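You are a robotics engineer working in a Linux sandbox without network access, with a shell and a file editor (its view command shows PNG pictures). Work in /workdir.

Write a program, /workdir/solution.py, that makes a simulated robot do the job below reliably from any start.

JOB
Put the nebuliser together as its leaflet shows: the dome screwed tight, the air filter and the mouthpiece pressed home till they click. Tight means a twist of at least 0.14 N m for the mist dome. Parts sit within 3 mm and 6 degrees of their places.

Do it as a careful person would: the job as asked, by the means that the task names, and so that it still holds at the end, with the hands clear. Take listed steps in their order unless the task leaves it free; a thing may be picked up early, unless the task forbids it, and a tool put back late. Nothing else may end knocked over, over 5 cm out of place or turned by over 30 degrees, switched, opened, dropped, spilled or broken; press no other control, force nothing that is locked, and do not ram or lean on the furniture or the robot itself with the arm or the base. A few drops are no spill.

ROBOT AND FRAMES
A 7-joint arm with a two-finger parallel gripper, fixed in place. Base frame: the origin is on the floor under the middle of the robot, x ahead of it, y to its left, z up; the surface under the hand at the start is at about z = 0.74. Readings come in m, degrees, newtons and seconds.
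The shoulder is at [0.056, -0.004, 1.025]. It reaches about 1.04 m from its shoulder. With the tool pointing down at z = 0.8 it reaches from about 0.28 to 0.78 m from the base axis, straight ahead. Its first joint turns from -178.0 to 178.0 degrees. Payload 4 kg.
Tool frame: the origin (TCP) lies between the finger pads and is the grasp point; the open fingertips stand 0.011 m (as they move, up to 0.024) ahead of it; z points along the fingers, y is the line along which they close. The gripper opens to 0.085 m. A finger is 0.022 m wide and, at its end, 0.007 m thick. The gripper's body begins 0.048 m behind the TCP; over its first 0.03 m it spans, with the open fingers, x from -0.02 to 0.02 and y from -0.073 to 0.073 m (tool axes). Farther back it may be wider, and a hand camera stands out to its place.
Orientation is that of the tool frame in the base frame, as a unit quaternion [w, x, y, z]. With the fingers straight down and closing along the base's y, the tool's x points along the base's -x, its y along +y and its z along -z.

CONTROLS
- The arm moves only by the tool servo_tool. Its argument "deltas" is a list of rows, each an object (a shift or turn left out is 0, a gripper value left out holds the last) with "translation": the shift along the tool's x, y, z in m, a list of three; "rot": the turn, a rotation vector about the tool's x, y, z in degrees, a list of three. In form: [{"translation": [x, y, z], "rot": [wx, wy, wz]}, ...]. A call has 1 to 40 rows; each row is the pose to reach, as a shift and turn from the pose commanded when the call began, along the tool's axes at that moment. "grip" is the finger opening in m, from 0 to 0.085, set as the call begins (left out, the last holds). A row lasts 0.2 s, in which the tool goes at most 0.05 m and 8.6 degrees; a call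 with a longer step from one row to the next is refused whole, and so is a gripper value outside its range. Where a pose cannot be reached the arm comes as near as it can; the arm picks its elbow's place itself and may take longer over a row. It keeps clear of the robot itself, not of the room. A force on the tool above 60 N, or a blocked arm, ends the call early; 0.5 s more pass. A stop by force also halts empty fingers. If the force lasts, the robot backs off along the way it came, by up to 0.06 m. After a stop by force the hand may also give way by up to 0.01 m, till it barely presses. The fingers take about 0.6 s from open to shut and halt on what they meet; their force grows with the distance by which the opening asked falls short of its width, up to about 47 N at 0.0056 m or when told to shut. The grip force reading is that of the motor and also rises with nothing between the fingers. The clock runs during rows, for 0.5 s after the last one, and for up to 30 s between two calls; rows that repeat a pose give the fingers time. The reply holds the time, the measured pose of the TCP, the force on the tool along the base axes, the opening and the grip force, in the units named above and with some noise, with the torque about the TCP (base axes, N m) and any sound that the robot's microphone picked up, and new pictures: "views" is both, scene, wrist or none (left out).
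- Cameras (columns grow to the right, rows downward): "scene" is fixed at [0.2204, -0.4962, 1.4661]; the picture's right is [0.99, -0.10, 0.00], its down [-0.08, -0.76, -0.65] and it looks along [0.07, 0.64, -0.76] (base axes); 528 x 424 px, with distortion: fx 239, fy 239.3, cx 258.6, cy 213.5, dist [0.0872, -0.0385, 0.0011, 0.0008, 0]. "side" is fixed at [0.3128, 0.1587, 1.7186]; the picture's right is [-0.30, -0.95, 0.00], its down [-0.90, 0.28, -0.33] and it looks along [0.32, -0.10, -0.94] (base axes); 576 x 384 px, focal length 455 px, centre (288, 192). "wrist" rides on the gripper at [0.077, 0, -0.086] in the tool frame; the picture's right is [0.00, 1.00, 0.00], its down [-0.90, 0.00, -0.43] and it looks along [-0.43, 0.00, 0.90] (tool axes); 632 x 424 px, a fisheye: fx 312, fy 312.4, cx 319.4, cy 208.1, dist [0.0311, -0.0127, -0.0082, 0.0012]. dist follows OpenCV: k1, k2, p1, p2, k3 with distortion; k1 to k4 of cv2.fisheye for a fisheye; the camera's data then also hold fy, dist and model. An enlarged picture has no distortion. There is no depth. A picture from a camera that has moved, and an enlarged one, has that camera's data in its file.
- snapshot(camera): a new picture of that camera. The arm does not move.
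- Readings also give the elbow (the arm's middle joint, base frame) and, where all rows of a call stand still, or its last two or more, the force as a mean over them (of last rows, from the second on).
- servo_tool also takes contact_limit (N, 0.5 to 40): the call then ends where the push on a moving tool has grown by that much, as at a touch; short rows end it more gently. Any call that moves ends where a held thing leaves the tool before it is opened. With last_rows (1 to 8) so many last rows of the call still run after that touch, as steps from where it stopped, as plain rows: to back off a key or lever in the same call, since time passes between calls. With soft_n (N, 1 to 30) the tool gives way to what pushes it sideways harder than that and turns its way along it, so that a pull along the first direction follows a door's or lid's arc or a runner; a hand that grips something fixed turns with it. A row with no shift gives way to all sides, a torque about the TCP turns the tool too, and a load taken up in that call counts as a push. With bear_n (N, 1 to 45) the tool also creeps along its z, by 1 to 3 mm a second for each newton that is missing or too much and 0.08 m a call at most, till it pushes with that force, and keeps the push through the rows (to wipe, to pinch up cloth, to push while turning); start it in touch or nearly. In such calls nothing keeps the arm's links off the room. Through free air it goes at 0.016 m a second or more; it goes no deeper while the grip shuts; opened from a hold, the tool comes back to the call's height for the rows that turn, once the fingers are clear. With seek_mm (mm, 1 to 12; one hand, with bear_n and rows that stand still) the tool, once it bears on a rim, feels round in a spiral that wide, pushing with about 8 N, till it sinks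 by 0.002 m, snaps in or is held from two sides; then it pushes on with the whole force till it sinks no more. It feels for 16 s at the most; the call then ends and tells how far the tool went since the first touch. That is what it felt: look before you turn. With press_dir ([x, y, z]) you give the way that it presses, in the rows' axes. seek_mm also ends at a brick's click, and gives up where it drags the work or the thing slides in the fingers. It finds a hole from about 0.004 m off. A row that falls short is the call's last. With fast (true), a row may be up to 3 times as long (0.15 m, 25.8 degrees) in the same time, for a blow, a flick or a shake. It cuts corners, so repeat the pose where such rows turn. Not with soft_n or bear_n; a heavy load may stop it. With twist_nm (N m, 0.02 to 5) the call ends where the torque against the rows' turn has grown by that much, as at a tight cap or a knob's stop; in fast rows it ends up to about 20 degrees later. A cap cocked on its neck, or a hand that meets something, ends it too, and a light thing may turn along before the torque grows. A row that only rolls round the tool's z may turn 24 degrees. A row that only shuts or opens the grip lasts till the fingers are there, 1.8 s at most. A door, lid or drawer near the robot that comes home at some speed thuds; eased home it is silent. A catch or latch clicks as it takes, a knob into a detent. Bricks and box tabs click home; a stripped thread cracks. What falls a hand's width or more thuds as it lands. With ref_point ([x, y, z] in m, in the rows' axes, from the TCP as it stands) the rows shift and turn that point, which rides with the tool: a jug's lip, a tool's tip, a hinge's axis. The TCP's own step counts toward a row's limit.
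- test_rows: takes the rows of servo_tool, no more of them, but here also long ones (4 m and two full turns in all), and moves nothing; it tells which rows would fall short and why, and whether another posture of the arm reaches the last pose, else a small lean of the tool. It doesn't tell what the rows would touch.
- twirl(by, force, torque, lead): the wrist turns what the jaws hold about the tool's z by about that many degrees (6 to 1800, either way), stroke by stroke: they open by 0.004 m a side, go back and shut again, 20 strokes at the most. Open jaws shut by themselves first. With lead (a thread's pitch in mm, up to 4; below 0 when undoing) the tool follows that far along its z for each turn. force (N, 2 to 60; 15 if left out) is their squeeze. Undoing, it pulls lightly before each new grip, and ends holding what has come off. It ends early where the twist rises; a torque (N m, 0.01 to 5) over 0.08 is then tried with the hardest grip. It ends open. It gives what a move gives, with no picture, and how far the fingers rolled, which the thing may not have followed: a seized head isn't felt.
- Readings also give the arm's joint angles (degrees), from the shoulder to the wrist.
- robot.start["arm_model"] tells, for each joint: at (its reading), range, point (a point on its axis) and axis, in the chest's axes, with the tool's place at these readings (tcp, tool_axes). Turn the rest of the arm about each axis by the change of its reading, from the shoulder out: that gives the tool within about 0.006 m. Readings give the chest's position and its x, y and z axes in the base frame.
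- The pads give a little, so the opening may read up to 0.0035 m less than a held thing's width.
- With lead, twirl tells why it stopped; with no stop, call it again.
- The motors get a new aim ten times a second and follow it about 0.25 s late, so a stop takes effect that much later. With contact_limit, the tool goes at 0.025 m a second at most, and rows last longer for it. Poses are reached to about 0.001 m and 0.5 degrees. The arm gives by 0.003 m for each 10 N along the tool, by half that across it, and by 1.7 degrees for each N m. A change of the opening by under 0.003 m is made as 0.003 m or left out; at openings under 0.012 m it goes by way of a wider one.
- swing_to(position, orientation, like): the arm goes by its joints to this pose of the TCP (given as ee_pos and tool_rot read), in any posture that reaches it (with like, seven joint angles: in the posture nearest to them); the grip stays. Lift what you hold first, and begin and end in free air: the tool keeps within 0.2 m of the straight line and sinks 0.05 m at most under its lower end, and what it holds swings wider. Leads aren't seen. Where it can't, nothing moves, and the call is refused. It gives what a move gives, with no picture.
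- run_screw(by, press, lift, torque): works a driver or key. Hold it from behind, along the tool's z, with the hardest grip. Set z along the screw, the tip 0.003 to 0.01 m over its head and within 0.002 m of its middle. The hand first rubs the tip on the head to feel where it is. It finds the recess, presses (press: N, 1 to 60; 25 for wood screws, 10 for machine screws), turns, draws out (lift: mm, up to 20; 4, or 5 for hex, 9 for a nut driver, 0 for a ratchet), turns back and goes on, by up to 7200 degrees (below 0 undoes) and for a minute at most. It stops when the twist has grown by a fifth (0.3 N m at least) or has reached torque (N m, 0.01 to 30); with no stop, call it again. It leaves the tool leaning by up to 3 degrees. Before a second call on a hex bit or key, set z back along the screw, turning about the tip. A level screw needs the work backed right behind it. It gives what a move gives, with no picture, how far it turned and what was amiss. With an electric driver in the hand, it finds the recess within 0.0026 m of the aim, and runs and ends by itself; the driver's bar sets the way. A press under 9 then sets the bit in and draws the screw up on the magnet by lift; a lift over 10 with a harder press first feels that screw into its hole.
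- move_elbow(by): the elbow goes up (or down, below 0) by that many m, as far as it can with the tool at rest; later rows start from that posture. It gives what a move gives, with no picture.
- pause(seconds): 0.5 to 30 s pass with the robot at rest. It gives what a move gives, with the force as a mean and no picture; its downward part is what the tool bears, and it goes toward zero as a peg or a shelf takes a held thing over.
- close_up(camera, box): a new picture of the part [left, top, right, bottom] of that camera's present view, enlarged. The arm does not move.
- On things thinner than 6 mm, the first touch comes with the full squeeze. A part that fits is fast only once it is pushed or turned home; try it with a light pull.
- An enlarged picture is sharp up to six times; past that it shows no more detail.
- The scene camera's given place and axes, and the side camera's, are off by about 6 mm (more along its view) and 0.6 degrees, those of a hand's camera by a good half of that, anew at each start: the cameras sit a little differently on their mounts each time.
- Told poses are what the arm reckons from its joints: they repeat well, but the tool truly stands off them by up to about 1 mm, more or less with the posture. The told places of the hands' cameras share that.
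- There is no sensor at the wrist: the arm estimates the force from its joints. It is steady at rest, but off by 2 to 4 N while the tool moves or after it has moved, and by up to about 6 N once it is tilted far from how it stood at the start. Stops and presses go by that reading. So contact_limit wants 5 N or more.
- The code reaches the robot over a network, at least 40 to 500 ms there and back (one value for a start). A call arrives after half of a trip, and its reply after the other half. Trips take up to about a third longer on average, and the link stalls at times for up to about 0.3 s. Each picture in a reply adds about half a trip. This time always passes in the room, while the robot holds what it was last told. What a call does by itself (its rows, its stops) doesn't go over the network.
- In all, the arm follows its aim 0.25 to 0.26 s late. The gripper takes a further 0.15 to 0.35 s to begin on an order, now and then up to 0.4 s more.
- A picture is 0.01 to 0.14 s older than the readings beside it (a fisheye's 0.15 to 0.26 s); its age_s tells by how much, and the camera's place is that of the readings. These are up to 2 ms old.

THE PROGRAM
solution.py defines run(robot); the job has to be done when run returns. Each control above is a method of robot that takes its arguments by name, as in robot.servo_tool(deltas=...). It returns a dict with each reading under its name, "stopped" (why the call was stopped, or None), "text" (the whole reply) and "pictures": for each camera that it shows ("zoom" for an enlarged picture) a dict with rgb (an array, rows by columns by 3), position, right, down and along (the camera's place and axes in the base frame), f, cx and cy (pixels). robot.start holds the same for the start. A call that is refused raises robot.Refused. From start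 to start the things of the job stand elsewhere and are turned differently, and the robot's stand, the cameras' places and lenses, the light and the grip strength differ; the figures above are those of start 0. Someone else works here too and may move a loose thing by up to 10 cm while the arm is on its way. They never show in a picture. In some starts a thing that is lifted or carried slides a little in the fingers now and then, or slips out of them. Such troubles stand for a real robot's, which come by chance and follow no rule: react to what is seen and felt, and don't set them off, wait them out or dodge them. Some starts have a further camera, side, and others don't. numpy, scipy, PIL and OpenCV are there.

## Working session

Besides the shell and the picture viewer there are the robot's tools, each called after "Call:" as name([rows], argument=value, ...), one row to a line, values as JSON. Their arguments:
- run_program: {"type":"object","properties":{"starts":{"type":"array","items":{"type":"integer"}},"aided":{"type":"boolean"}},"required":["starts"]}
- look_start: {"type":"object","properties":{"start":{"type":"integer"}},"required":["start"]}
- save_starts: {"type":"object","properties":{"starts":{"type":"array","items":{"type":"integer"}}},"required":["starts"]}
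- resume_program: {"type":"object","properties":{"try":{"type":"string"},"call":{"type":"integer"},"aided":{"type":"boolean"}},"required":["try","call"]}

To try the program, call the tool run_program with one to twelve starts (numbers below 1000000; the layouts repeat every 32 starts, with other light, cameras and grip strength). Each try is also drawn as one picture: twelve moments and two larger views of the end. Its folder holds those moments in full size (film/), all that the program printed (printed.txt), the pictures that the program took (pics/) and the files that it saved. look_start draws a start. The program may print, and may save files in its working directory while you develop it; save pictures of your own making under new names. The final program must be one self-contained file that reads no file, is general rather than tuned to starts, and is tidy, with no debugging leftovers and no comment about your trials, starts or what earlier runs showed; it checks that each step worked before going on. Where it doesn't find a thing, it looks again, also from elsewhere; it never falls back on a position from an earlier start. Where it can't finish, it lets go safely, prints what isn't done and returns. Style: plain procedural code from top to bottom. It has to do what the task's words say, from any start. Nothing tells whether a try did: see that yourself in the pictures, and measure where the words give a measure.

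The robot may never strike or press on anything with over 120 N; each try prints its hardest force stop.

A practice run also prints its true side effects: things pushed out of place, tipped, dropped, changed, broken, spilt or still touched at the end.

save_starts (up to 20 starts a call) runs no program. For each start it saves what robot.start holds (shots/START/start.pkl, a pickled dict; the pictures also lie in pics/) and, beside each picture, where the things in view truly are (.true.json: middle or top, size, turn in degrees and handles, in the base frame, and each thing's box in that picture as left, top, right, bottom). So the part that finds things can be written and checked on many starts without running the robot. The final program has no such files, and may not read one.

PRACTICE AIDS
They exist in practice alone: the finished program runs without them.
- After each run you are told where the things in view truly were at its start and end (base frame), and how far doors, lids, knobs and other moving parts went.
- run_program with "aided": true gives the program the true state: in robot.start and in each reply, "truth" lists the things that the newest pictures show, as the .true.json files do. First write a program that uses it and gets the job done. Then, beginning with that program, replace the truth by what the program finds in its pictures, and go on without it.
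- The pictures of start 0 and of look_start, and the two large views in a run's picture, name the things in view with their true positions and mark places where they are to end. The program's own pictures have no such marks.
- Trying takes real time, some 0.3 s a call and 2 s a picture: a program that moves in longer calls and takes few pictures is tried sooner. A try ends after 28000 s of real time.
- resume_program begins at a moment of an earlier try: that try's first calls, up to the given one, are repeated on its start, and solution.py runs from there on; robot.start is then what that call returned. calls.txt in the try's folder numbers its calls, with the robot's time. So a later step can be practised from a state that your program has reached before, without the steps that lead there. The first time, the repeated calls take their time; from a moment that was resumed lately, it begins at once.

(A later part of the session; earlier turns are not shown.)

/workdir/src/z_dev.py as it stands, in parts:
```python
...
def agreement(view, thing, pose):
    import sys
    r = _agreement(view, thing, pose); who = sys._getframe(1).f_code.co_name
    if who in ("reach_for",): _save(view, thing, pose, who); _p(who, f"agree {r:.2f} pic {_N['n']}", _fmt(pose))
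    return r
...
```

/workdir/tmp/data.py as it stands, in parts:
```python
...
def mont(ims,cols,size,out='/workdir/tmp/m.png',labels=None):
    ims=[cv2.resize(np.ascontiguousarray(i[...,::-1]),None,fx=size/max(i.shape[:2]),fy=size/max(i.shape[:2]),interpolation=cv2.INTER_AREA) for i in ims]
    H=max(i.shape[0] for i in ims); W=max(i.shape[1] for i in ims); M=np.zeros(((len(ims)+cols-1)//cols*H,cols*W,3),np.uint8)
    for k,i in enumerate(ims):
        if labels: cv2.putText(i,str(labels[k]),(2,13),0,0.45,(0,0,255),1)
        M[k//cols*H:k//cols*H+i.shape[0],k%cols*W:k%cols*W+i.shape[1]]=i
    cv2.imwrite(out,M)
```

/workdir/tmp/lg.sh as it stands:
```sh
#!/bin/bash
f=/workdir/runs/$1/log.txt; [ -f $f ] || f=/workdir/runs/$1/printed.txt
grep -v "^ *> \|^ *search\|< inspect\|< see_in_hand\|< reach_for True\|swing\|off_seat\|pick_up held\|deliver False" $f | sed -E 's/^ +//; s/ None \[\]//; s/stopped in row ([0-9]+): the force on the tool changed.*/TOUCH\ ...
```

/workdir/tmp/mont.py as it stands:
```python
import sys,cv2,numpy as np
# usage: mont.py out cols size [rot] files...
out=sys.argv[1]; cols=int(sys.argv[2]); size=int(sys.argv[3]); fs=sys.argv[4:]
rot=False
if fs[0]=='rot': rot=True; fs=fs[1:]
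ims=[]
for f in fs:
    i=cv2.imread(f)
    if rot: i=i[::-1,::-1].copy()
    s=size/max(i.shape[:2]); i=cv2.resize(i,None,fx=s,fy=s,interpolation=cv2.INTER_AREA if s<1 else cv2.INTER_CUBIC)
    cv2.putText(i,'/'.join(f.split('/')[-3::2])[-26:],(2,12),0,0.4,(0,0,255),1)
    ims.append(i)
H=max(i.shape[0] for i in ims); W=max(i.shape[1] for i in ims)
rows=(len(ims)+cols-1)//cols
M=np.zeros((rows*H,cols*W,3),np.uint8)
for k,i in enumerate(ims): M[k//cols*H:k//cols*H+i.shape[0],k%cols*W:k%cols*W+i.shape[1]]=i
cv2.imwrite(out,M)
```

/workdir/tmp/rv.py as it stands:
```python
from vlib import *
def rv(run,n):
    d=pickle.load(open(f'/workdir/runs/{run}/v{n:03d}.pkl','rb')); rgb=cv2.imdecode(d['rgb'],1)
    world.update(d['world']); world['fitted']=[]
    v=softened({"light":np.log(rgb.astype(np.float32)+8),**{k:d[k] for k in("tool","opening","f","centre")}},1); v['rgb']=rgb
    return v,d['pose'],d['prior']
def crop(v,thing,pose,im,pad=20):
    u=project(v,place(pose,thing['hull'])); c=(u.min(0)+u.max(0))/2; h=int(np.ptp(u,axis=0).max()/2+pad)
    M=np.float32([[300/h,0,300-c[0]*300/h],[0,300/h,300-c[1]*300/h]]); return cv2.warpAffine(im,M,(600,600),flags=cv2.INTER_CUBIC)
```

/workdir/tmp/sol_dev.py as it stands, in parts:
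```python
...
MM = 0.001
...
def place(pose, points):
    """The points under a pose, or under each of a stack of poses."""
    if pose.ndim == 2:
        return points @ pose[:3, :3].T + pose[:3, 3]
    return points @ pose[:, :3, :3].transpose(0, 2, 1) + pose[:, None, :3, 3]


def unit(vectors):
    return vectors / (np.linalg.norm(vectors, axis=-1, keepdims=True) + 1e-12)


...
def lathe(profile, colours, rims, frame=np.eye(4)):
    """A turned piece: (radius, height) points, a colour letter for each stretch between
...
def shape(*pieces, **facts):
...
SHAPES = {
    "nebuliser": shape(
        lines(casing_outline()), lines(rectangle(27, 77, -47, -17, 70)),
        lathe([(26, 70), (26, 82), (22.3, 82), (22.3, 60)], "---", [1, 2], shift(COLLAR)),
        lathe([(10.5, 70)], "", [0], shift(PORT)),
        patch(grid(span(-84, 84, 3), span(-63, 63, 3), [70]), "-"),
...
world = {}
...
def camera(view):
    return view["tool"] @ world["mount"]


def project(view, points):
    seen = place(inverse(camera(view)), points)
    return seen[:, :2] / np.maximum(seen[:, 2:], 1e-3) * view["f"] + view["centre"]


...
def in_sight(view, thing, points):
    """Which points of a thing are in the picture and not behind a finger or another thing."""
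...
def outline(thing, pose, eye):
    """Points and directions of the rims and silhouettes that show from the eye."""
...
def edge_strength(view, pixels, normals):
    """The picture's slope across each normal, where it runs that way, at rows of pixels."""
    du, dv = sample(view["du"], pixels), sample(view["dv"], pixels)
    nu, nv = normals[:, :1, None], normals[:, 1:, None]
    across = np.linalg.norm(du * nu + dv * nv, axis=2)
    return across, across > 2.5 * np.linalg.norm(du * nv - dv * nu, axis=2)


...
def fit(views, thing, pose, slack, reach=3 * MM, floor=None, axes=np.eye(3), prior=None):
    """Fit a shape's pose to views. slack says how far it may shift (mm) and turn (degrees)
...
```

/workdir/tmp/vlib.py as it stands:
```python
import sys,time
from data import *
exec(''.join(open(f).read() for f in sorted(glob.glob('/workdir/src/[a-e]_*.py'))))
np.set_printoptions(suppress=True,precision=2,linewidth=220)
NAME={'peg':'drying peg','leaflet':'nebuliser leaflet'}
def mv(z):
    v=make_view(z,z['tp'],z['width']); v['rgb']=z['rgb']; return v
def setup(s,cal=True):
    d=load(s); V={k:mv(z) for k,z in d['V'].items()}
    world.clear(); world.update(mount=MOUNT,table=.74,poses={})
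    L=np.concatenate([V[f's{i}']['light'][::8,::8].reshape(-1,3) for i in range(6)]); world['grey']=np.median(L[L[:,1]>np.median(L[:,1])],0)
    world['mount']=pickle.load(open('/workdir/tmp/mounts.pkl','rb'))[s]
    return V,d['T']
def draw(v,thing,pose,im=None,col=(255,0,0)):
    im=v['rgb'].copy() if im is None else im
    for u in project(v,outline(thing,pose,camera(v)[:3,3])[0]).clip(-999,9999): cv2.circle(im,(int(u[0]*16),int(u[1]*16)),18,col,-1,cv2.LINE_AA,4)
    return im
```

View /workdir/tmp/m.png

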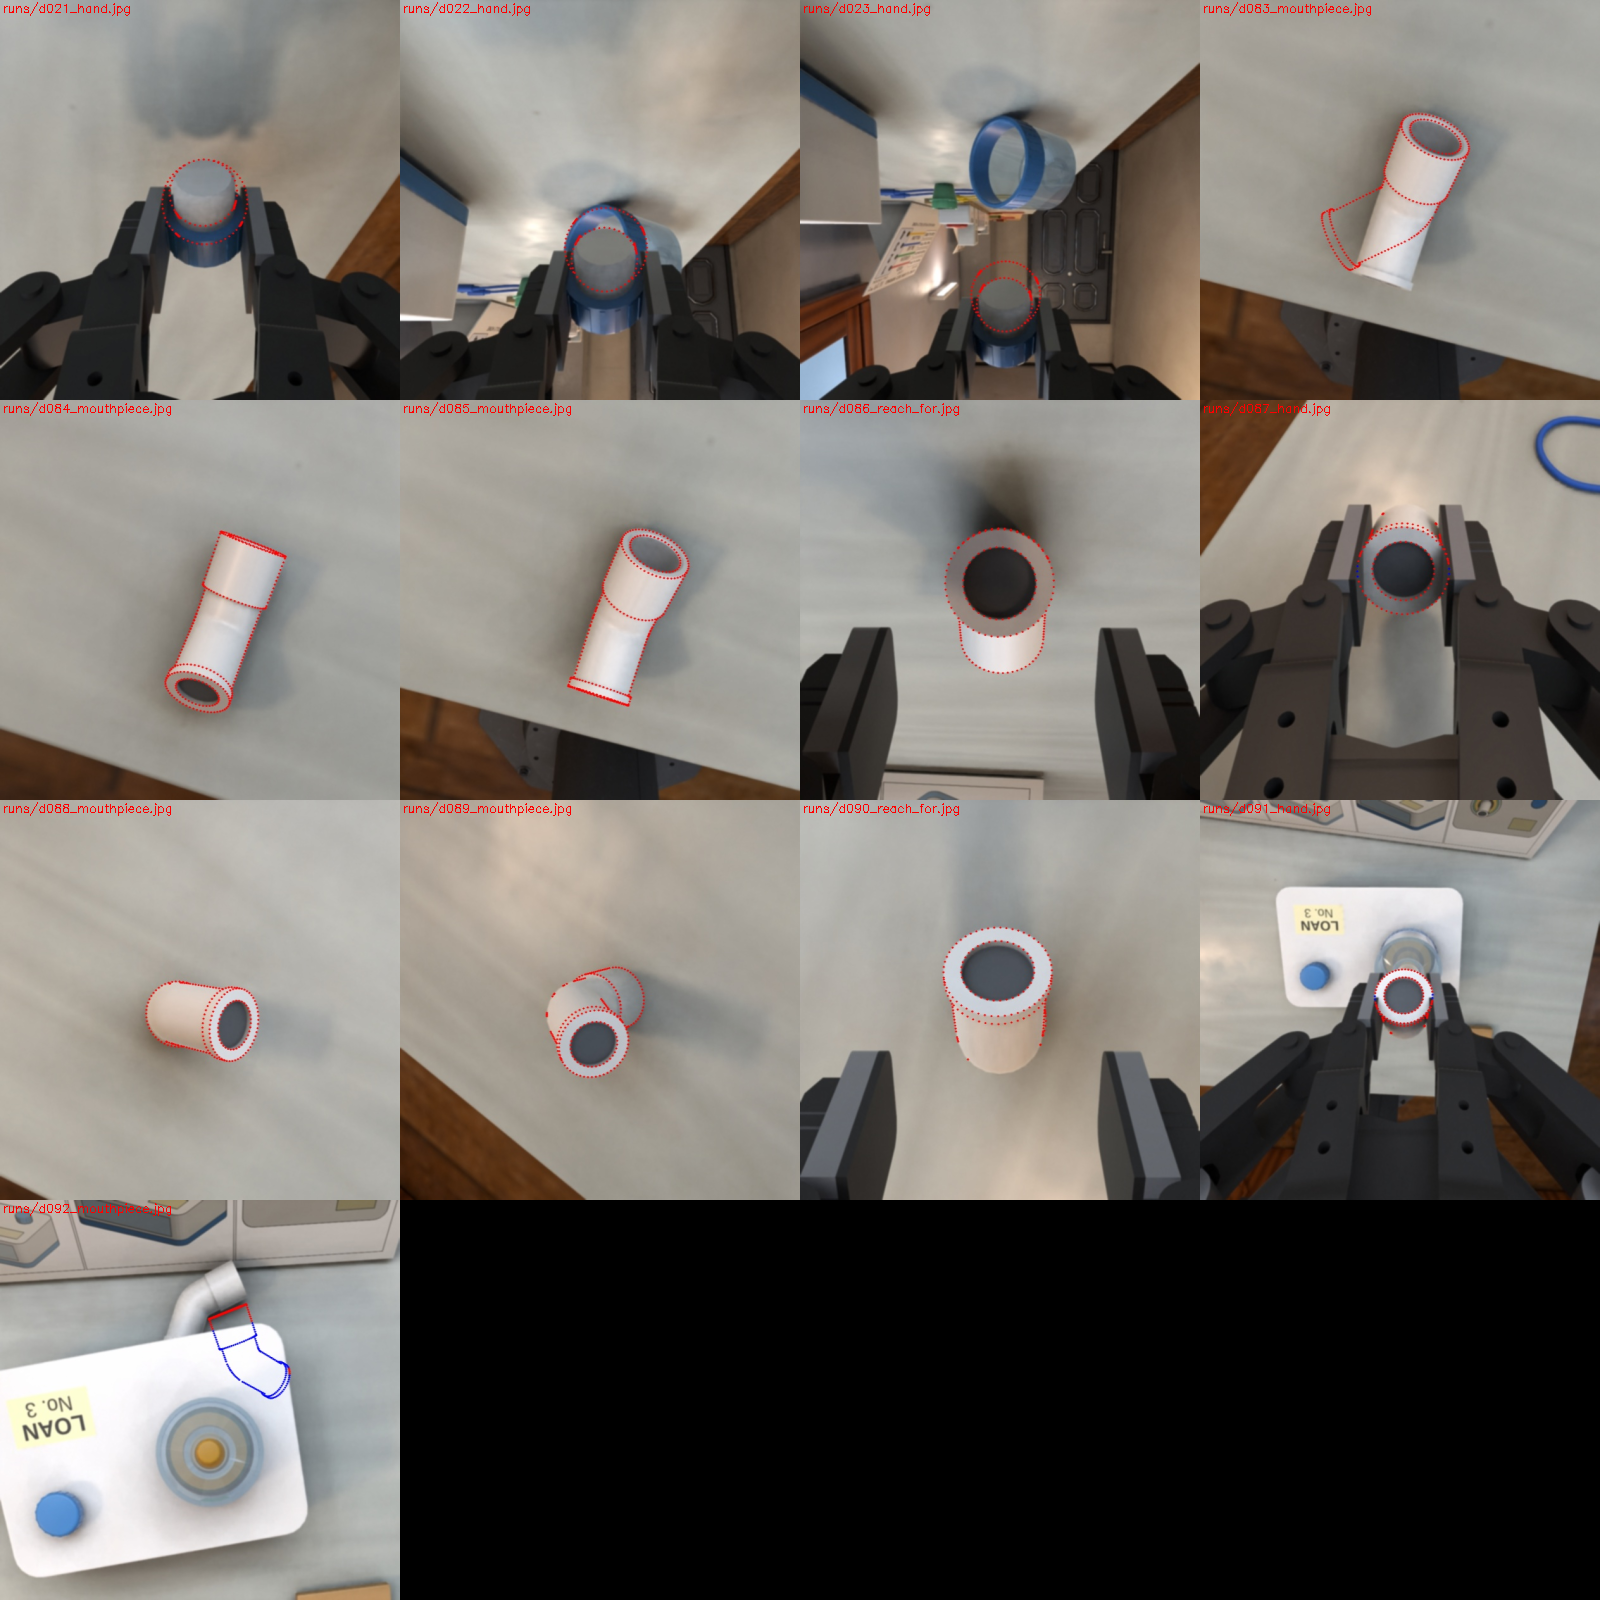

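```bash
cd /workdir; tmp/lg.sh 025_start10 | grep -v "^reach_for" | head -42; echo; for s in 1 3 4 5 6 7 8 9 11 12; do echo "== $s"; tmp/lg.sh 025_start$s | grep "left the tool\|thud\|None$\|False\|OOR\|blocked\|^hand agree 0.[0-6]\|^seen.* 0.[0-6]\|^reach_for agree 0.[0-5]" | head -12 | cut -c1-120; done
```

```text
< get_ready None
< find_all None
seen nebuliser 0.91 pic 2 <[584.2 -29.5 740.2] z[0,0,1.0] x[0.94,-0.35,0]>
seen air filter 0.82 pic 4 <[498.  204.4 740. ] z[0,0,1.0] x[1.0,0,0]>
< choose_move (<[ 0.   0.  40.2] z[0,0,-1.0] x[1.0,0,0]>,0.0272,0.0080)
< choose_end (<[647.6 -25.2 796.2] z[0,0,1.0] x[0.94,-0.35,0]>,0.0080,True)
hand agree 0.87 pic 6 moved [ 1.6 -0.  -6.1] [ -0.  -30.8  -0. ]
< choose_end (<[620. 210. 740.] z[0,0,1.0] x[0.87,-0.5,0]>,0.0080,False)
hand agree 0.96 pic 7 moved [-1.3 -0.1 -2.4] [ -0.1 -11.3  -0. ]
< choose_end (<[620. 210. 740.] z[0,0,1.0] x[0.5,-0.87,0]>,0.0080,False)
! 61 move_elbow [0.614,0.2201,0.7891] F [0.4,0.9,-0.5] w 0.0268
hand agree 0.91 pic 8 moved [ 0.2 -0.  -0.3] [-0.   0.2 -0. ]
! 64 [0.6141,0.2208,0.7748] F [0.1,1.2,1.6] w 0.0268 TOUCH10
! 65 [0.614,0.2211,0.775] F [0,0.9,1.3] w 0.0268 TOUCH5
< choose_end (<[620. 210. 740.] z[0,0,1.0] x[0.5,-0.87,0]>,0.0080,False)
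hand agree 0.87 pic 9 moved [-0.   0.   0.1] [0.  0.1 0. ]
! 71 [0.6139,0.2205,0.7749] F [-0.1,1.1,1.9] w 0.0268 TOUCH9
! 72 [0.6139,0.2207,0.7747] F [1.2,1.9,1.2] w 0.0268 TOUCH5
< choose_end (<[620. 210. 740.] z[0,0,1.0] x[0.5,-0.87,0]>,0.0080,False)
hand agree 0.91 pic 10 moved [1.  0.  1.8] [0.  8.7 0. ]
< choose_end (<[620. 210. 740.] z[0,0,1.0] x[0.87,-0.5,0]>,0.0080,False)
hand agree 0.89 pic 11 moved [ 0.2 -0.  -0.3] [-0.  -0.1 -0. ]
! 81 [0.6098,0.2162,0.7777] F [0.8,0.7,-0.8] w 0.0268 TOUCH8
! 82 [0.6097,0.216,0.7776] F [0.6,1.2,-0.4] w 0.0268 TOUCH6
< choose_end (<[620. 210. 740.] z[0,0,1.0] x[0.87,-0.5,0]>,0.0080,False)
hand agree 0.91 pic 12 moved [-0.5  0.  -0.5] [ 0.  -3.1  0. ]
! 88 [0.6095,0.2163,0.7767] F [0,0.9,2.1] w 0.0268 TOUCH9
! 89 [0.6097,0.2164,0.7767] F [2.2,1.3,-0.5] w 0.0268 TOUCH6
< choose_end (<[620. 210. 740.] z[0,0,1.0] x[0.26,0.97,0]>,0.0080,False)
! 94 move_elbow [0.6168,0.1983,0.7908] F [0.6,0.9,-1.0] w 0.0268
hand agree 0.91 pic 13 moved [-0.2  0.  -0.9] [ 0.  -3.2  0. ]
! 97 [0.6172,0.198,0.7758] F [0.5,-0.2,0.5] w 0.0268 TOUCH9
! 98 [0.6171,0.1978,0.7758] F [0.1,0.3,0.8] w 0.0268 TOUCH5
! 101 [0.6167,0.1981,0.7864] F [-0.7,1.1,1.9] w 0.0196 stopped in row 5: the held thing left the tool; the commanded pose is  []
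! 102 [0.617,0.1979,0.7853] F [0.5,0.5,-0.4] w 0.0196 TOUCH3
seen air filter 0.81 pic 15 <[635.  222.8 754.3] z[-0.76,-0.64,-0.03] x[-0.02,-0.02,1.0]>
< choose_move (<[14.3 -0.  25.7] z[-0.94,0,-0.34] x[-0.34,0,0.94]>,0.0272,0.0080)
< choose_end (<[ 610. -360.  740.] z[0,0,1.0] x[-0.87,-0.5,0]>,0.0040,False)
hand agree 0.82 pic 17 moved [-2.6  0.   0.5] [ 0.  -0.5  0. ]
seen air filter 0.83 pic 19 <[ 609.2 -359.6  739.9] z[0,0,1.0] x[1.0,0,0]>
< choose_move (<[-1.5  0.9 40.1] z[0.08,-0.04,-1.0] x[0.86,-0.5,0.09]>,0.0272,0.0080)
< choose_end (<[647.6 -25.2 796.2] z[0,0,1.0] x[1.0,-0.09,0]>,0.0080,True)

== 1
< get_ready None
< find_all None
< choose_end (<[600.6  60.4 769.4] z[-0.26,0.97,0] x[0,0,1.0]>,0.0080,False)
< choose_end (<[590. 190. 740.] z[0,0,1.0] x[0.26,-0.97,0]>,0.0080,False)
! 246 [0.6461,-0.072,0.9387] F [2.1,-0.2,0.9] w 0.0712 None ['OOR: row 12 (row 12: joint 7 at its end; short by 0.006 m 
! 248 [0.6449,-0.0721,0.9389] F [1.5,-0.3,0.5] w 0.0716 None ['OOR: row 1 (row 1: joint 6,7 at its end; short by 0.007 m
< reach_for False
< screw_dome False
! 250 [0.6438,-0.0729,0.9581] F [1.8,0.3,1.0] w 0.0712 None ['OOR: row 1 (row 1: joint 6,7 at its end; short by 0.011 m 
< choose_end (<[590.4 223.1 758.3] z[0.26,-0.96,-0.1] x[-0.03,0.1,-0.99]>,0.0080,False)
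hand agree 0.49 pic 49 moved [-0.2  0.3  0.3] [-0.1  1.1 -0. ]
< choose_end (<[598.6 102.3 740. ] z[0,0,1.0] x[0.26,-0.97,0]>,0.0080,False)
== 3
< get_ready None
< find_all None
reach_for agree 0.03 pic 11 <[626.3 223.4 740. ] z[0,0,1.0] x[1.0,0,0]>
< reach_for False
seen medicine cup 0.02 pic 13 <[626.1 223.1 739.8] z[0,0,1.0] x[1.0,0,0]>
< find_all None
< choose_end (<[550. 270. 740.] z[0,0,1.0] x[0.71,-0.71,0]>,0.0040,False)
hand agree 0.65 pic 29 moved [-0.2 -0.4  0.5] [-0.2  0.3 -0.5]
< choose_end (<[579.6 116.9 758.3] z[-0.26,0.96,-0.1] x[0.03,-0.1,-0.99]>,0.0080,False)
< choose_end (<[579.6 116.9 758.3] z[-0.26,0.96,-0.1] x[0.03,-0.1,-0.99]>,0.0080,False)
hand agree 0.61 pic 45 moved [-7.3  0.4  5.7] [-0.1  2.5  0.9]
< choose_end (<[579.6 116.9 758.3] z[-0.26,0.96,-0.1] x[0.03,-0.1,-0.99]>,0.0080,False)
== 4
< get_ready None
< find_all None
< choose_end (<[660. 230. 740.] z[0,0,1.0] x[0.5,0.87,0]>,0.0080,False)
< choose_end (<[660. 230. 740.] z[0,0,1.0] x[0.71,-0.71,0]>,0.0080,False)
< choose_end (<[660. 230. 740.] z[0,0,1.0] x[0,1.0,0]>,0.0080,False)
< choose_end (<[660. 230. 740.] z[0,0,1.0] x[0,1.0,0]>,0.0080,False)
< choose_end (<[660. 230. 740.] z[0,0,1.0] x[0,1.0,0]>,0.0080,False)
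< choose_end (<[660. 230. 740.] z[0,0,1.0] x[0.5,0.87,0]>,0.0080,False)
< choose_end (<[600.6 150.4 769.4] z[-0.26,0.97,0] x[0,0,1.0]>,0.0080,False)
! 228 [0.674,-0.1341,0.8549] F [-0.8,-1.3,-0.4] w 0.0528 stopped in row 7: the held thing left the tool; the commanded p
< choose_end (<[600.6 150.4 769.4] z[-0.26,0.97,0] x[0,0,1.0]>,0.0080,False)
hand agree 0.04 pic 38 moved [0. 0. 0.] [0. 0. 0.]
== 5
< get_ready None
< find_all None
< choose_end (<[460. 270. 740.] z[0,0,1.0] x[0,1.0,0]>,0.0080,False)
< choose_end (<[460. 270. 740.] z[0,0,1.0] x[0,1.0,0]>,0.0080,False)
< choose_end (<[460. 270. 740.] z[0,0,1.0] x[0,1.0,0]>,0.0080,False)
< choose_end (<[460. 270. 740.] z[0,0,1.0] x[0.26,-0.97,0]>,0.0080,False)
< choose_end (<[460. 270. 740.] z[0,0,1.0] x[0.5,-0.87,0]>,0.0080,False)
< choose_end (<[460. 270. 740.] z[0,0,1.0] x[0.5,-0.87,0]>,0.0080,False)
< choose_end (<[460. 270. 740.] z[0,0,1.0] x[0.5,-0.87,0]>,0.0080,False)
< choose_end (<[490.5 174.5 769.4] z[-0.5,0.87,0] x[0,0,1.0]>,0.0080,False)
seen mist dome 0.68 pic 37 <[487.3 173.5 769.4] z[-0.49,0.87,0.01] x[0.01,-0.01,1.0]>
< choose_end (<[470. 210. 740.] z[0,0,1.0] x[0.5,-0.87,0]>,0.0080,False)
== 6
< get_ready None
< find_all None
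seen medicine cup 0.02 pic 10 <[534.6  94.5 740. ] z[0,0,1.0] x[1.0,0,0]>
< find_all None
< choose_end (<[620.6 120.4 769.4] z[-0.26,0.97,0] x[0,0,1.0]>,0.0080,False)
< choose_end (<[680. 170. 740.] z[0,0,1.0] x[-0.5,0.87,0]>,0.0080,False)
reach_for agree 0.59 pic 33 <[680.3 170.2 740. ] z[0,0,1.0] x[1.0,0,0]>
< choose_end (<[618.6 162.3 740. ] z[0,0,1.0] x[0.26,-0.97,0]>,0.0080,False)
seen mouthpiece 0.00 pic 47 <[619.  162.1 740.2] z[-0.01,0,1.0] x[0.26,-0.97,0.01]>
< find_all None
== 7
< get_ready None
< find_all None
< choose_end (<[510.  90. 740.] z[0,0,1.0] x[0.71,0.71,0]>,0.0080,False)
< choose_end (<[590. 190. 740.] z[0,0,1.0] x[0.5,0.87,0]>,0.0080,False)
seen mist dome 0.73 pic 40 <[680.4   0.6 769.4] z[0.86,-0.5,0] x[0,0,1.0]>
reach_for agree 0.02 pic 41 <[682.    0.1 769.5] z[0.86,-0.51,0] x[0,0,1.0]>
< reach_for False
seen mist dome 0.00 pic 43 <[680.4   0.6 769.4] z[0.86,-0.5,0] x[0,0,1.0]>
! 266 [0.6949,0.0549,1.0497] F [1.1,-1.2,-1.1] w 0.0749 None ['OOR: row 5 (row 5: joint 6 at its end; short by 0.007 m a
< find_all None
< choose_end (<[519.4 229.6 769.4] z[0.26,-0.97,0] x[0,0,1.0]>,0.0080,False)
< choose_end (<[ 650. -280.  740.] z[0,0,1.0] x[-0.71,-0.71,0]>,0.0080,False)
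== 8
< get_ready None
< find_all None
< choose_end (<[520. 170. 740.] z[0,0,1.0] x[0.71,-0.71,0]>,0.0080,False)
< choose_end (<[520. 170. 740.] z[0,0,1.0] x[0,1.0,0]>,0.0080,False)
< choose_end (<[520. 170. 740.] z[0,0,1.0] x[-0.26,0.97,0]>,0.0080,False)
< choose_end (<[520. 170. 740.] z[0,0,1.0] x[0.5,-0.87,0]>,0.0080,False)
< choose_end (<[520. 170. 740.] z[0,0,1.0] x[0.5,-0.87,0]>,0.0080,False)
< choose_end (<[520. 170. 740.] z[0,0,1.0] x[0.5,-0.87,0]>,0.0080,False)
< choose_end (<[520. 170. 740.] z[0,0,1.0] x[0.5,-0.87,0]>,0.0080,False)
< choose_end (<[520. 170. 740.] z[0,0,1.0] x[0.5,-0.87,0]>,0.0080,False)
< choose_end (<[520. 170. 740.] z[0,0,1.0] x[0.71,-0.71,0]>,0.0080,False)
< choose_end (<[520. 170. 740.] z[0,0,1.0] x[0.71,-0.71,0]>,0.0080,False)
== 9
< get_ready None
< find_all None
< choose_end (<[590. 290. 740.] z[0,0,1.0] x[0.71,-0.71,0]>,0.0080,False)
hand agree 0.63 pic 26 moved [-0.3 -0.  -0.2] [-0.   0.2 -0. ]
< choose_end (<[551.4 347.7 740. ] z[0,0,1.0] x[-0.26,0.97,0]>,0.0080,False)
seen mouthpiece 0.08 pic 47 <[598.9 -28.6 857.7] z[-0.01,0,1.0] x[0.42,0.91,0]>
seen mouthpiece 0.03 pic 49 <[628.5  70.7 823.7] z[-0.31,0.95,-0.04] x[0.04,0.06,1.0]>
seen mouthpiece 0.00 pic 51 <[628.5  70.7 823.7] z[-0.31,0.95,-0.04] x[0.04,0.06,1.0]>
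seen mouthpiece 0.00 pic 53 <[628.5  70.7 823.7] z[-0.31,0.95,-0.04] x[0.04,0.06,1.0]>
< find_all None
seen mouthpiece 0.04 pic 55 <[628.5  70.7 823.7] z[-0.31,0.95,-0.04] x[0.04,0.06,1.0]>
! 391 [0.4801,-0.3392,0.8921] F [-0.2,-0.4,1.1] w 0.0404 None ['heard: thud']
== 11
< get_ready None
< find_all None
hand agree 0.53 pic 12 moved [-1.1 -0.1  1.2] [-0.  -0.5 -0. ]
< choose_end (<[ 640. -290.  740.] z[0,0,1.0] x[-0.71,-0.71,0]>,0.0080,False)
< choose_end (<[ 616.3 -313.1  758.3] z[0.5,0.86,-0.1] x[-0.05,-0.09,-0.99]>,0.0080,False)
< choose_end (<[ 633.7 -283.7  740. ] z[0,0,1.0] x[0.71,0.71,0]>,0.0080,False)
seen mouthpiece 0.29 pic 49 <[613.    5.6 855.9] z[0,0,1.0] x[-0.88,0.47,0]>
seen mouthpiece 0.05 pic 51 <[648.5  13.5 810. ] z[0,0,1.0] x[-0.91,0.42,0]>
seen mouthpiece 0.49 pic 53 <[645.7 -24.4 839.3] z[-0.83,0.45,-0.34] x[-0.25,0.24,0.94]>
< find_all None
seen mouthpiece 0.15 pic 55 <[645.7 -24.4 839.3] z[-0.83,0.45,-0.34] x[-0.25,0.24,0.94]>
seen mouthpiece 0.08 pic 57 <[632.5 -19.  833.1] z[-0.69,0.72,-0.09] x[-0.13,-0.25,-0.96]>
== 12
< get_ready None
< find_all None
! 98 [0.6476,-0.2898,0.85] F [-0.3,-1.8,-1.4] w 0.0394 stopped in row 16: the held thing left the tool; the commanded po
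seen medicine cup 0.50 pic 14 <[ 651.9 -293.5  795.5] z[-0.01,0.05,1.0] x[0.8,-0.6,0.04]>
< choose_end (<[630. 240. 740.] z[0,0,1.0] x[0.5,-0.87,0]>,0.0080,False)
hand agree 0.64 pic 24 moved [2.2 0.1 3.3] [ 0.2 -4.2  0.2]
reach_for agree 0.59 pic 27 <[630.3 241.1 740.1] z[0,0,1.0] x[1.0,0,0]>
< choose_end (<[621.1 240.  740. ] z[0,0,1.0] x[0,1.0,0]>,0.0040,False)
< choose_end (<[511.1  20.  740. ] z[0,0,1.0] x[0,1.0,0]>,0.0080,False)
< choose_end (<[511.1  20.  740. ] z[0,0,1.0] x[0,1.0,0]>,0.0080,False)
```

```bash
cd /workdir; for s in 4 5 8; do echo == $s; tmp/lg.sh 025_start$s | awk '/seen mist dome/{f=1} f' | grep -v "^! test" | head -14; done; python tmp/mont.py tmp/m.png 4 400 runs/025_start10/d00[6-9]*.jpg $(ls runs/025_start4/d*hand* | sed -n 4,5p) $(ls runs/025_start5/d*hand* | sed -n 4,4p) $(ls runs/025_start8/d*hand* | sed -n 4,4p)
```

```text
== 4
seen mist dome 0.72 pic 36 <[ 676.8 -206.1  769.5] z[0.98,-0.2,-0.01] x[0.01,0,1.0]>
< choose_move (<[ 4.1 -0.  17.1] z[-1.0,0,0.09] x[0.09,0,1.0]>,0.0586,0.0080)
reach_for agree 0.72 pic 37 <[ 677.5 -206.4  769.6] z[0.98,-0.2,0] x[0,0,1.0]>
< choose_end (<[600.6 150.4 769.4] z[-0.26,0.97,0] x[0,0,1.0]>,0.0080,False)
! 228 [0.674,-0.1341,0.8549] F [-0.8,-1.3,-0.4] w 0.0528 stopped in row 7: the held thing left the tool; the commanded pose is  []
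< choose_end (<[600.6 150.4 769.4] z[-0.26,0.97,0] x[0,0,1.0]>,0.0080,False)
hand agree 0.04 pic 38 moved [0. 0. 0.] [0. 0. 0.]
seen mist dome 0.01 pic 40 <[600.9 150.9 767.7] z[-0.26,0.97,0] x[0,0,1.0]>
< find_all None
seen mist dome 0.67 pic 42 <[ 635.5 -133.2  769.3] z[0.98,-0.19,0] x[0,0,1.0]>
< choose_move (<[ 4.8 -0.  37.5] z[-1.0,0,0] x[0,0,1.0]>,0.0586,0.0080)
reach_for agree 0.81 pic 43 <[ 635.2 -133.4  770.2] z[0.98,-0.19,-0.02] x[0.02,0,1.0]>
< choose_end (<[559.5 285.5 769.4] z[0.5,-0.87,0] x[0,0,1.0]>,0.0080,False)
hand agree 0.79 pic 44 moved [ 1.2 -0.   6.3] [-0.  -0.2  0.1]
== 5
seen mist dome 0.74 pic 33 <[ 607.  -270.4  769.3] z[0.91,-0.41,0.01] x[-0.01,0,1.0]>
< choose_move (<[ 6.2  1.7 34.5] z[-0.95,-0.25,0.17] x[0.17,0.04,0.98]>,0.0586,0.0080)
reach_for agree 0.71 pic 34 <[ 606.8 -270.6  769.5] z[0.91,-0.41,0] x[0,0,1.0]>
< choose_end (<[490.5 174.5 769.4] z[-0.5,0.87,0] x[0,0,1.0]>,0.0080,False)
hand agree 0.79 pic 35 moved [-0.  -0.1  0.4] [ 0.  -0.9 -0.1]
seen mist dome 0.68 pic 37 <[487.3 173.5 769.4] z[-0.49,0.87,0.01] x[0.01,-0.01,1.0]>
< choose_move (<[-1.5  0.  34.7] z[-0.77,0,-0.64] x[-0.64,0,0.77]>,0.0586,0.0080)
reach_for agree 0.70 pic 38 <[488.8 172.7 769.9] z[-0.5,0.86,-0.01] x[0,0,1.0]>
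< choose_end (<[470. 210. 740.] z[0,0,1.0] x[0.5,-0.87,0]>,0.0080,False)
! 255 move_elbow [0.4697,0.2112,0.7964] F [-0.3,1.9,-3.7] w 0.0572
hand agree 0.82 pic 39 moved [ 1.2 -0.2 -0.2] [-0.3  0.  -0.3]
! 258 [0.4692,0.2107,0.7746] F [-0.1,1.4,0.1] w 0.0572 TOUCH13
seen mist dome 0.85 pic 41 <[468.8 210.7 740.4] z[0,0,1.0] x[1.0,0,0]>
< choose_move (<[ 0.   0.  39.2] z[0,0,-1.0] x[1.0,0,0]>,0.0586,0.0080)
== 8
seen mist dome 0.78 pic 67 <[ 673.5 -331.4  769.2] z[0.97,0.25,0] x[0,0,1.0]>
< choose_move (<[ 0.1  0.  14.4] z[-0.91,0,0.42] x[-0.42,0,-0.91]>,0.0586,0.0080)
reach_for agree 0.60 pic 68 <[ 671.7 -332.   769.1] z[0.97,0.25,-0.01] x[0.01,0,1.0]>
< choose_end (<[530.6 130.4 769.4] z[-0.26,0.97,0] x[0,0,1.0]>,0.0080,False)
hand agree 0.77 pic 69 moved [-1.3  0.1  2.5] [-0.   0.2 -0. ]
seen mist dome 0.72 pic 71 <[527.6 129.6 769.7] z[-0.26,0.97,0.01] x[0,-0.01,1.0]>
< choose_move (<[ 3.1  0.  29.2] z[-0.64,0,-0.77] x[0.77,0,-0.64]>,0.0586,0.0080)
reach_for agree 0.77 pic 72 <[528.  129.2 770.1] z[-0.26,0.97,-0.02] x[0,0.02,1.0]>
< choose_end (<[520. 170. 740.] z[0,0,1.0] x[0,1.0,0]>,0.0080,False)
hand agree 0.80 pic 73 moved [-0.5  0.3  0.2] [ 0.7 -0.4 -0.6]
seen mist dome 0.90 pic 75 <[519.3 168.4 739.7] z[0,0,1.0] x[1.0,0,0]>
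< choose_move (<[ 0.   0.  39.2] z[0,0,-1.0] x[1.0,0,0]>,0.0586,0.0080)
! 513 move_elbow [0.5197,0.1687,0.8609] F [0.9,0,-1.3] w 0.0752
reach_for agree 0.85 pic 76 <[521.5 169.9 739.9] z[0,0,1.0] x[1.0,0,0]>
```

View /workdir/tmp/m.png

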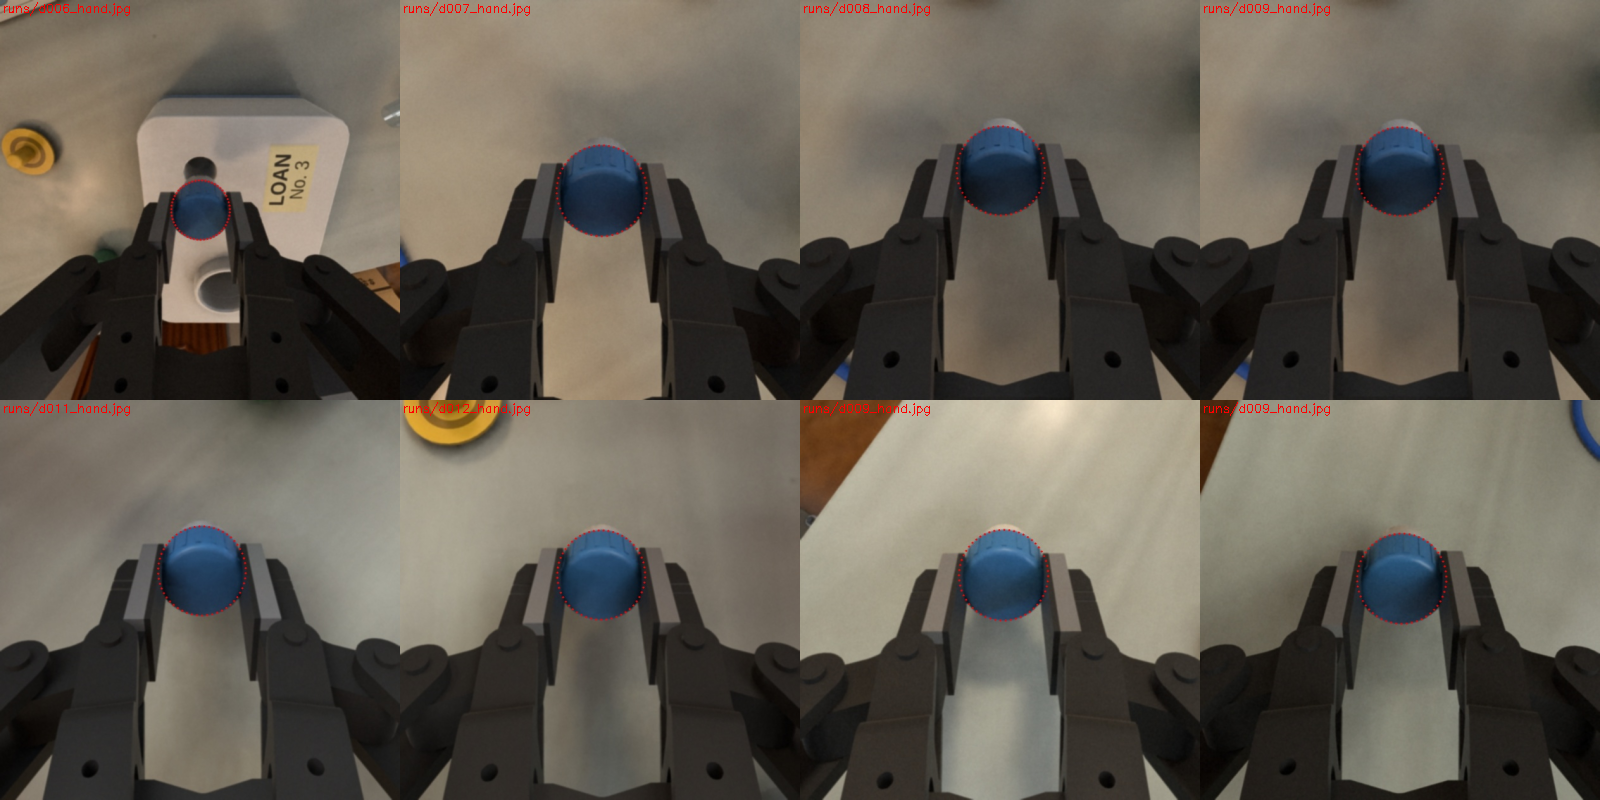

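```bash
cd /workdir/tmp; cat > t16.py <<'E'
from rv import *
ims=[]; th=SHAPES['air filter']
for run,n in (('025_start0',15),('025_start0',16),('025_start0',19),('025_start0',20),('025_start0',31),('025_start0',32),('025_start0',17),('025_start0',33)):
    v,p,_=rv(run,n); im=crop(v,th,p,v['rgb'],25); u=project(v,place(p,th['hull'])); c=(u.min(0)+u.max(0))/2; h=int(np.ptp(u,axis=0).max()/2+25)
    for q in project(v,outline(th,p,camera(v)[:3,3])[0]): cv2.circle(im,tuple(int(x) for x in (q-c)*300/h+300),2,(255,0,0),-1)
    ims.append(im)
mont(ims,4,400)
E
python t16.py
```

```text
(no output)
```

View /workdir/tmp/m.png

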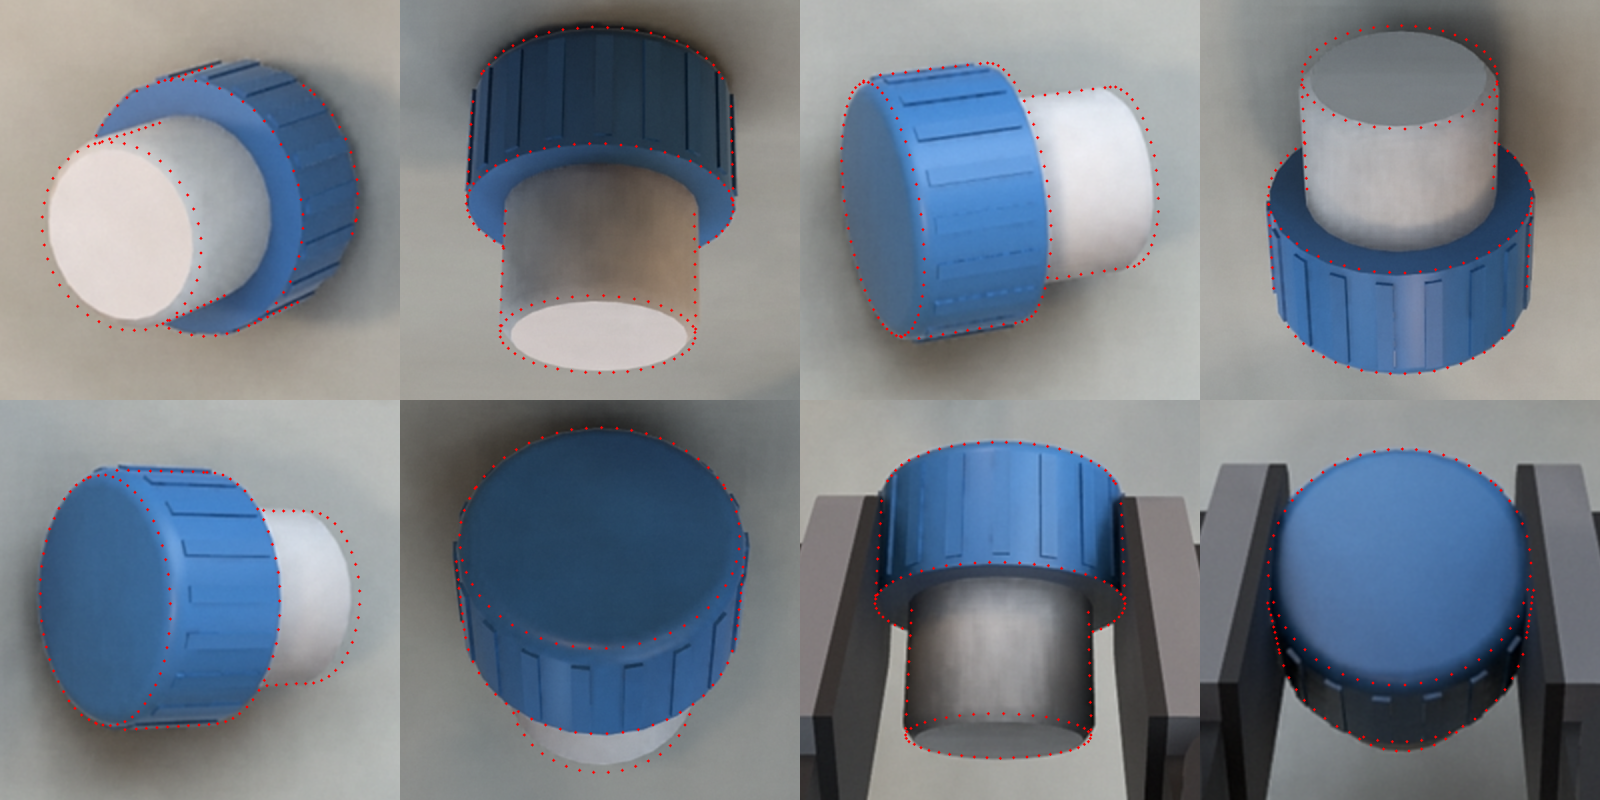

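```bash
cd /workdir/tmp; cat > t17.py <<'E'
from rv import *
def mk(p):
    return shape(lathe([(0, 0), (p['r0'], 0), (p['r1'], p['z1']), (p['r1'], p['z2']), (p['r2'], p['z2']), (p['r2'], 26.3), (p['r3'], p['z3']), (0, 28)],"---bbbb", [1, 3, 4, 6]),rests=[Z], round=True)
p=dict(r0=8.6,r1=9.8,z1=2,z2=14,r2=13.6,r3=13.0,z3=27.6)
D=[]
for n in (14,15,16,18,19,20,30,31,32,17,33,36):
    v,pose,_=rv('025_start0',n); D.append([[v],pose])
world['poses']={}
def ev(th,refit):
    t=0
    for d in D:
        if refit: d[1]=fit(d[0],th,d[1],(5,5,5,5,5,5),1.5*MM)
        for v in d[0]:
            pts,tg=outline(th,d[1],camera(v)[:3,3]); sh=in_sight(v,th,pts); pts,tg=pts[sh],tg[sh]
            px=project(v,pts); nr=unit(project(v,pts+1e-4*tg)-px)[:,::-1]*(1,-1)
            sl,al=edge_strength(v,px[:,None],nr); t+=(al*sl/(sl+.02)).mean()
    return t
for it in range(5):
    print(it,ev(mk(p),True),{k:round(x,2) for k,x in p.items()},flush=True)
    for k in p:
        c=[(ev(mk({**p,k:p[k]+e}),False),e) for e in (-.6,-.3,-.1,0,.1,.3,.6)]; p[k]+=max(c)[1]
print([round(agreement(vs[0],mk(p),pose),2) for vs,pose in D])
E
OMP_NUM_THREADS=1 python t17.py
```

```text
0 9.049182234390585 {'r0': 8.6, 'r1': 9.8, 'z1': 2, 'z2': 14, 'r2': 13.6, 'r3': 13.0, 'z3': 27.6}
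1 9.155081012946466 {'r0': 8.6, 'r1': 9.8, 'z1': 1.4, 'z2': 14, 'r2': 13.6, 'r3': 12.9, 'z3': 27.6}
2 9.18976275293051 {'r0': 8.6, 'r1': 9.8, 'z1': 1.3, 'z2': 14, 'r2': 13.6, 'r3': 12.8, 'z3': 27.6}
3 9.265314305201075 {'r0': 8.6, 'r1': 9.8, 'z1': 0.7, 'z2': 14, 'r2': 13.6, 'r3': 12.7, 'z3': 27.7}
4 9.294758401269188 {'r0': 8.6, 'r1': 9.8, 'z1': 0.7, 'z2': 14, 'r2': 13.6, 'r3': 12.6, 'z3': 27.8}
[0.94, 1.0, 0.97, 0.9, 0.89, 0.97, 0.83, 0.88, 0.94, 0.82, 0.76, 0.99]
```

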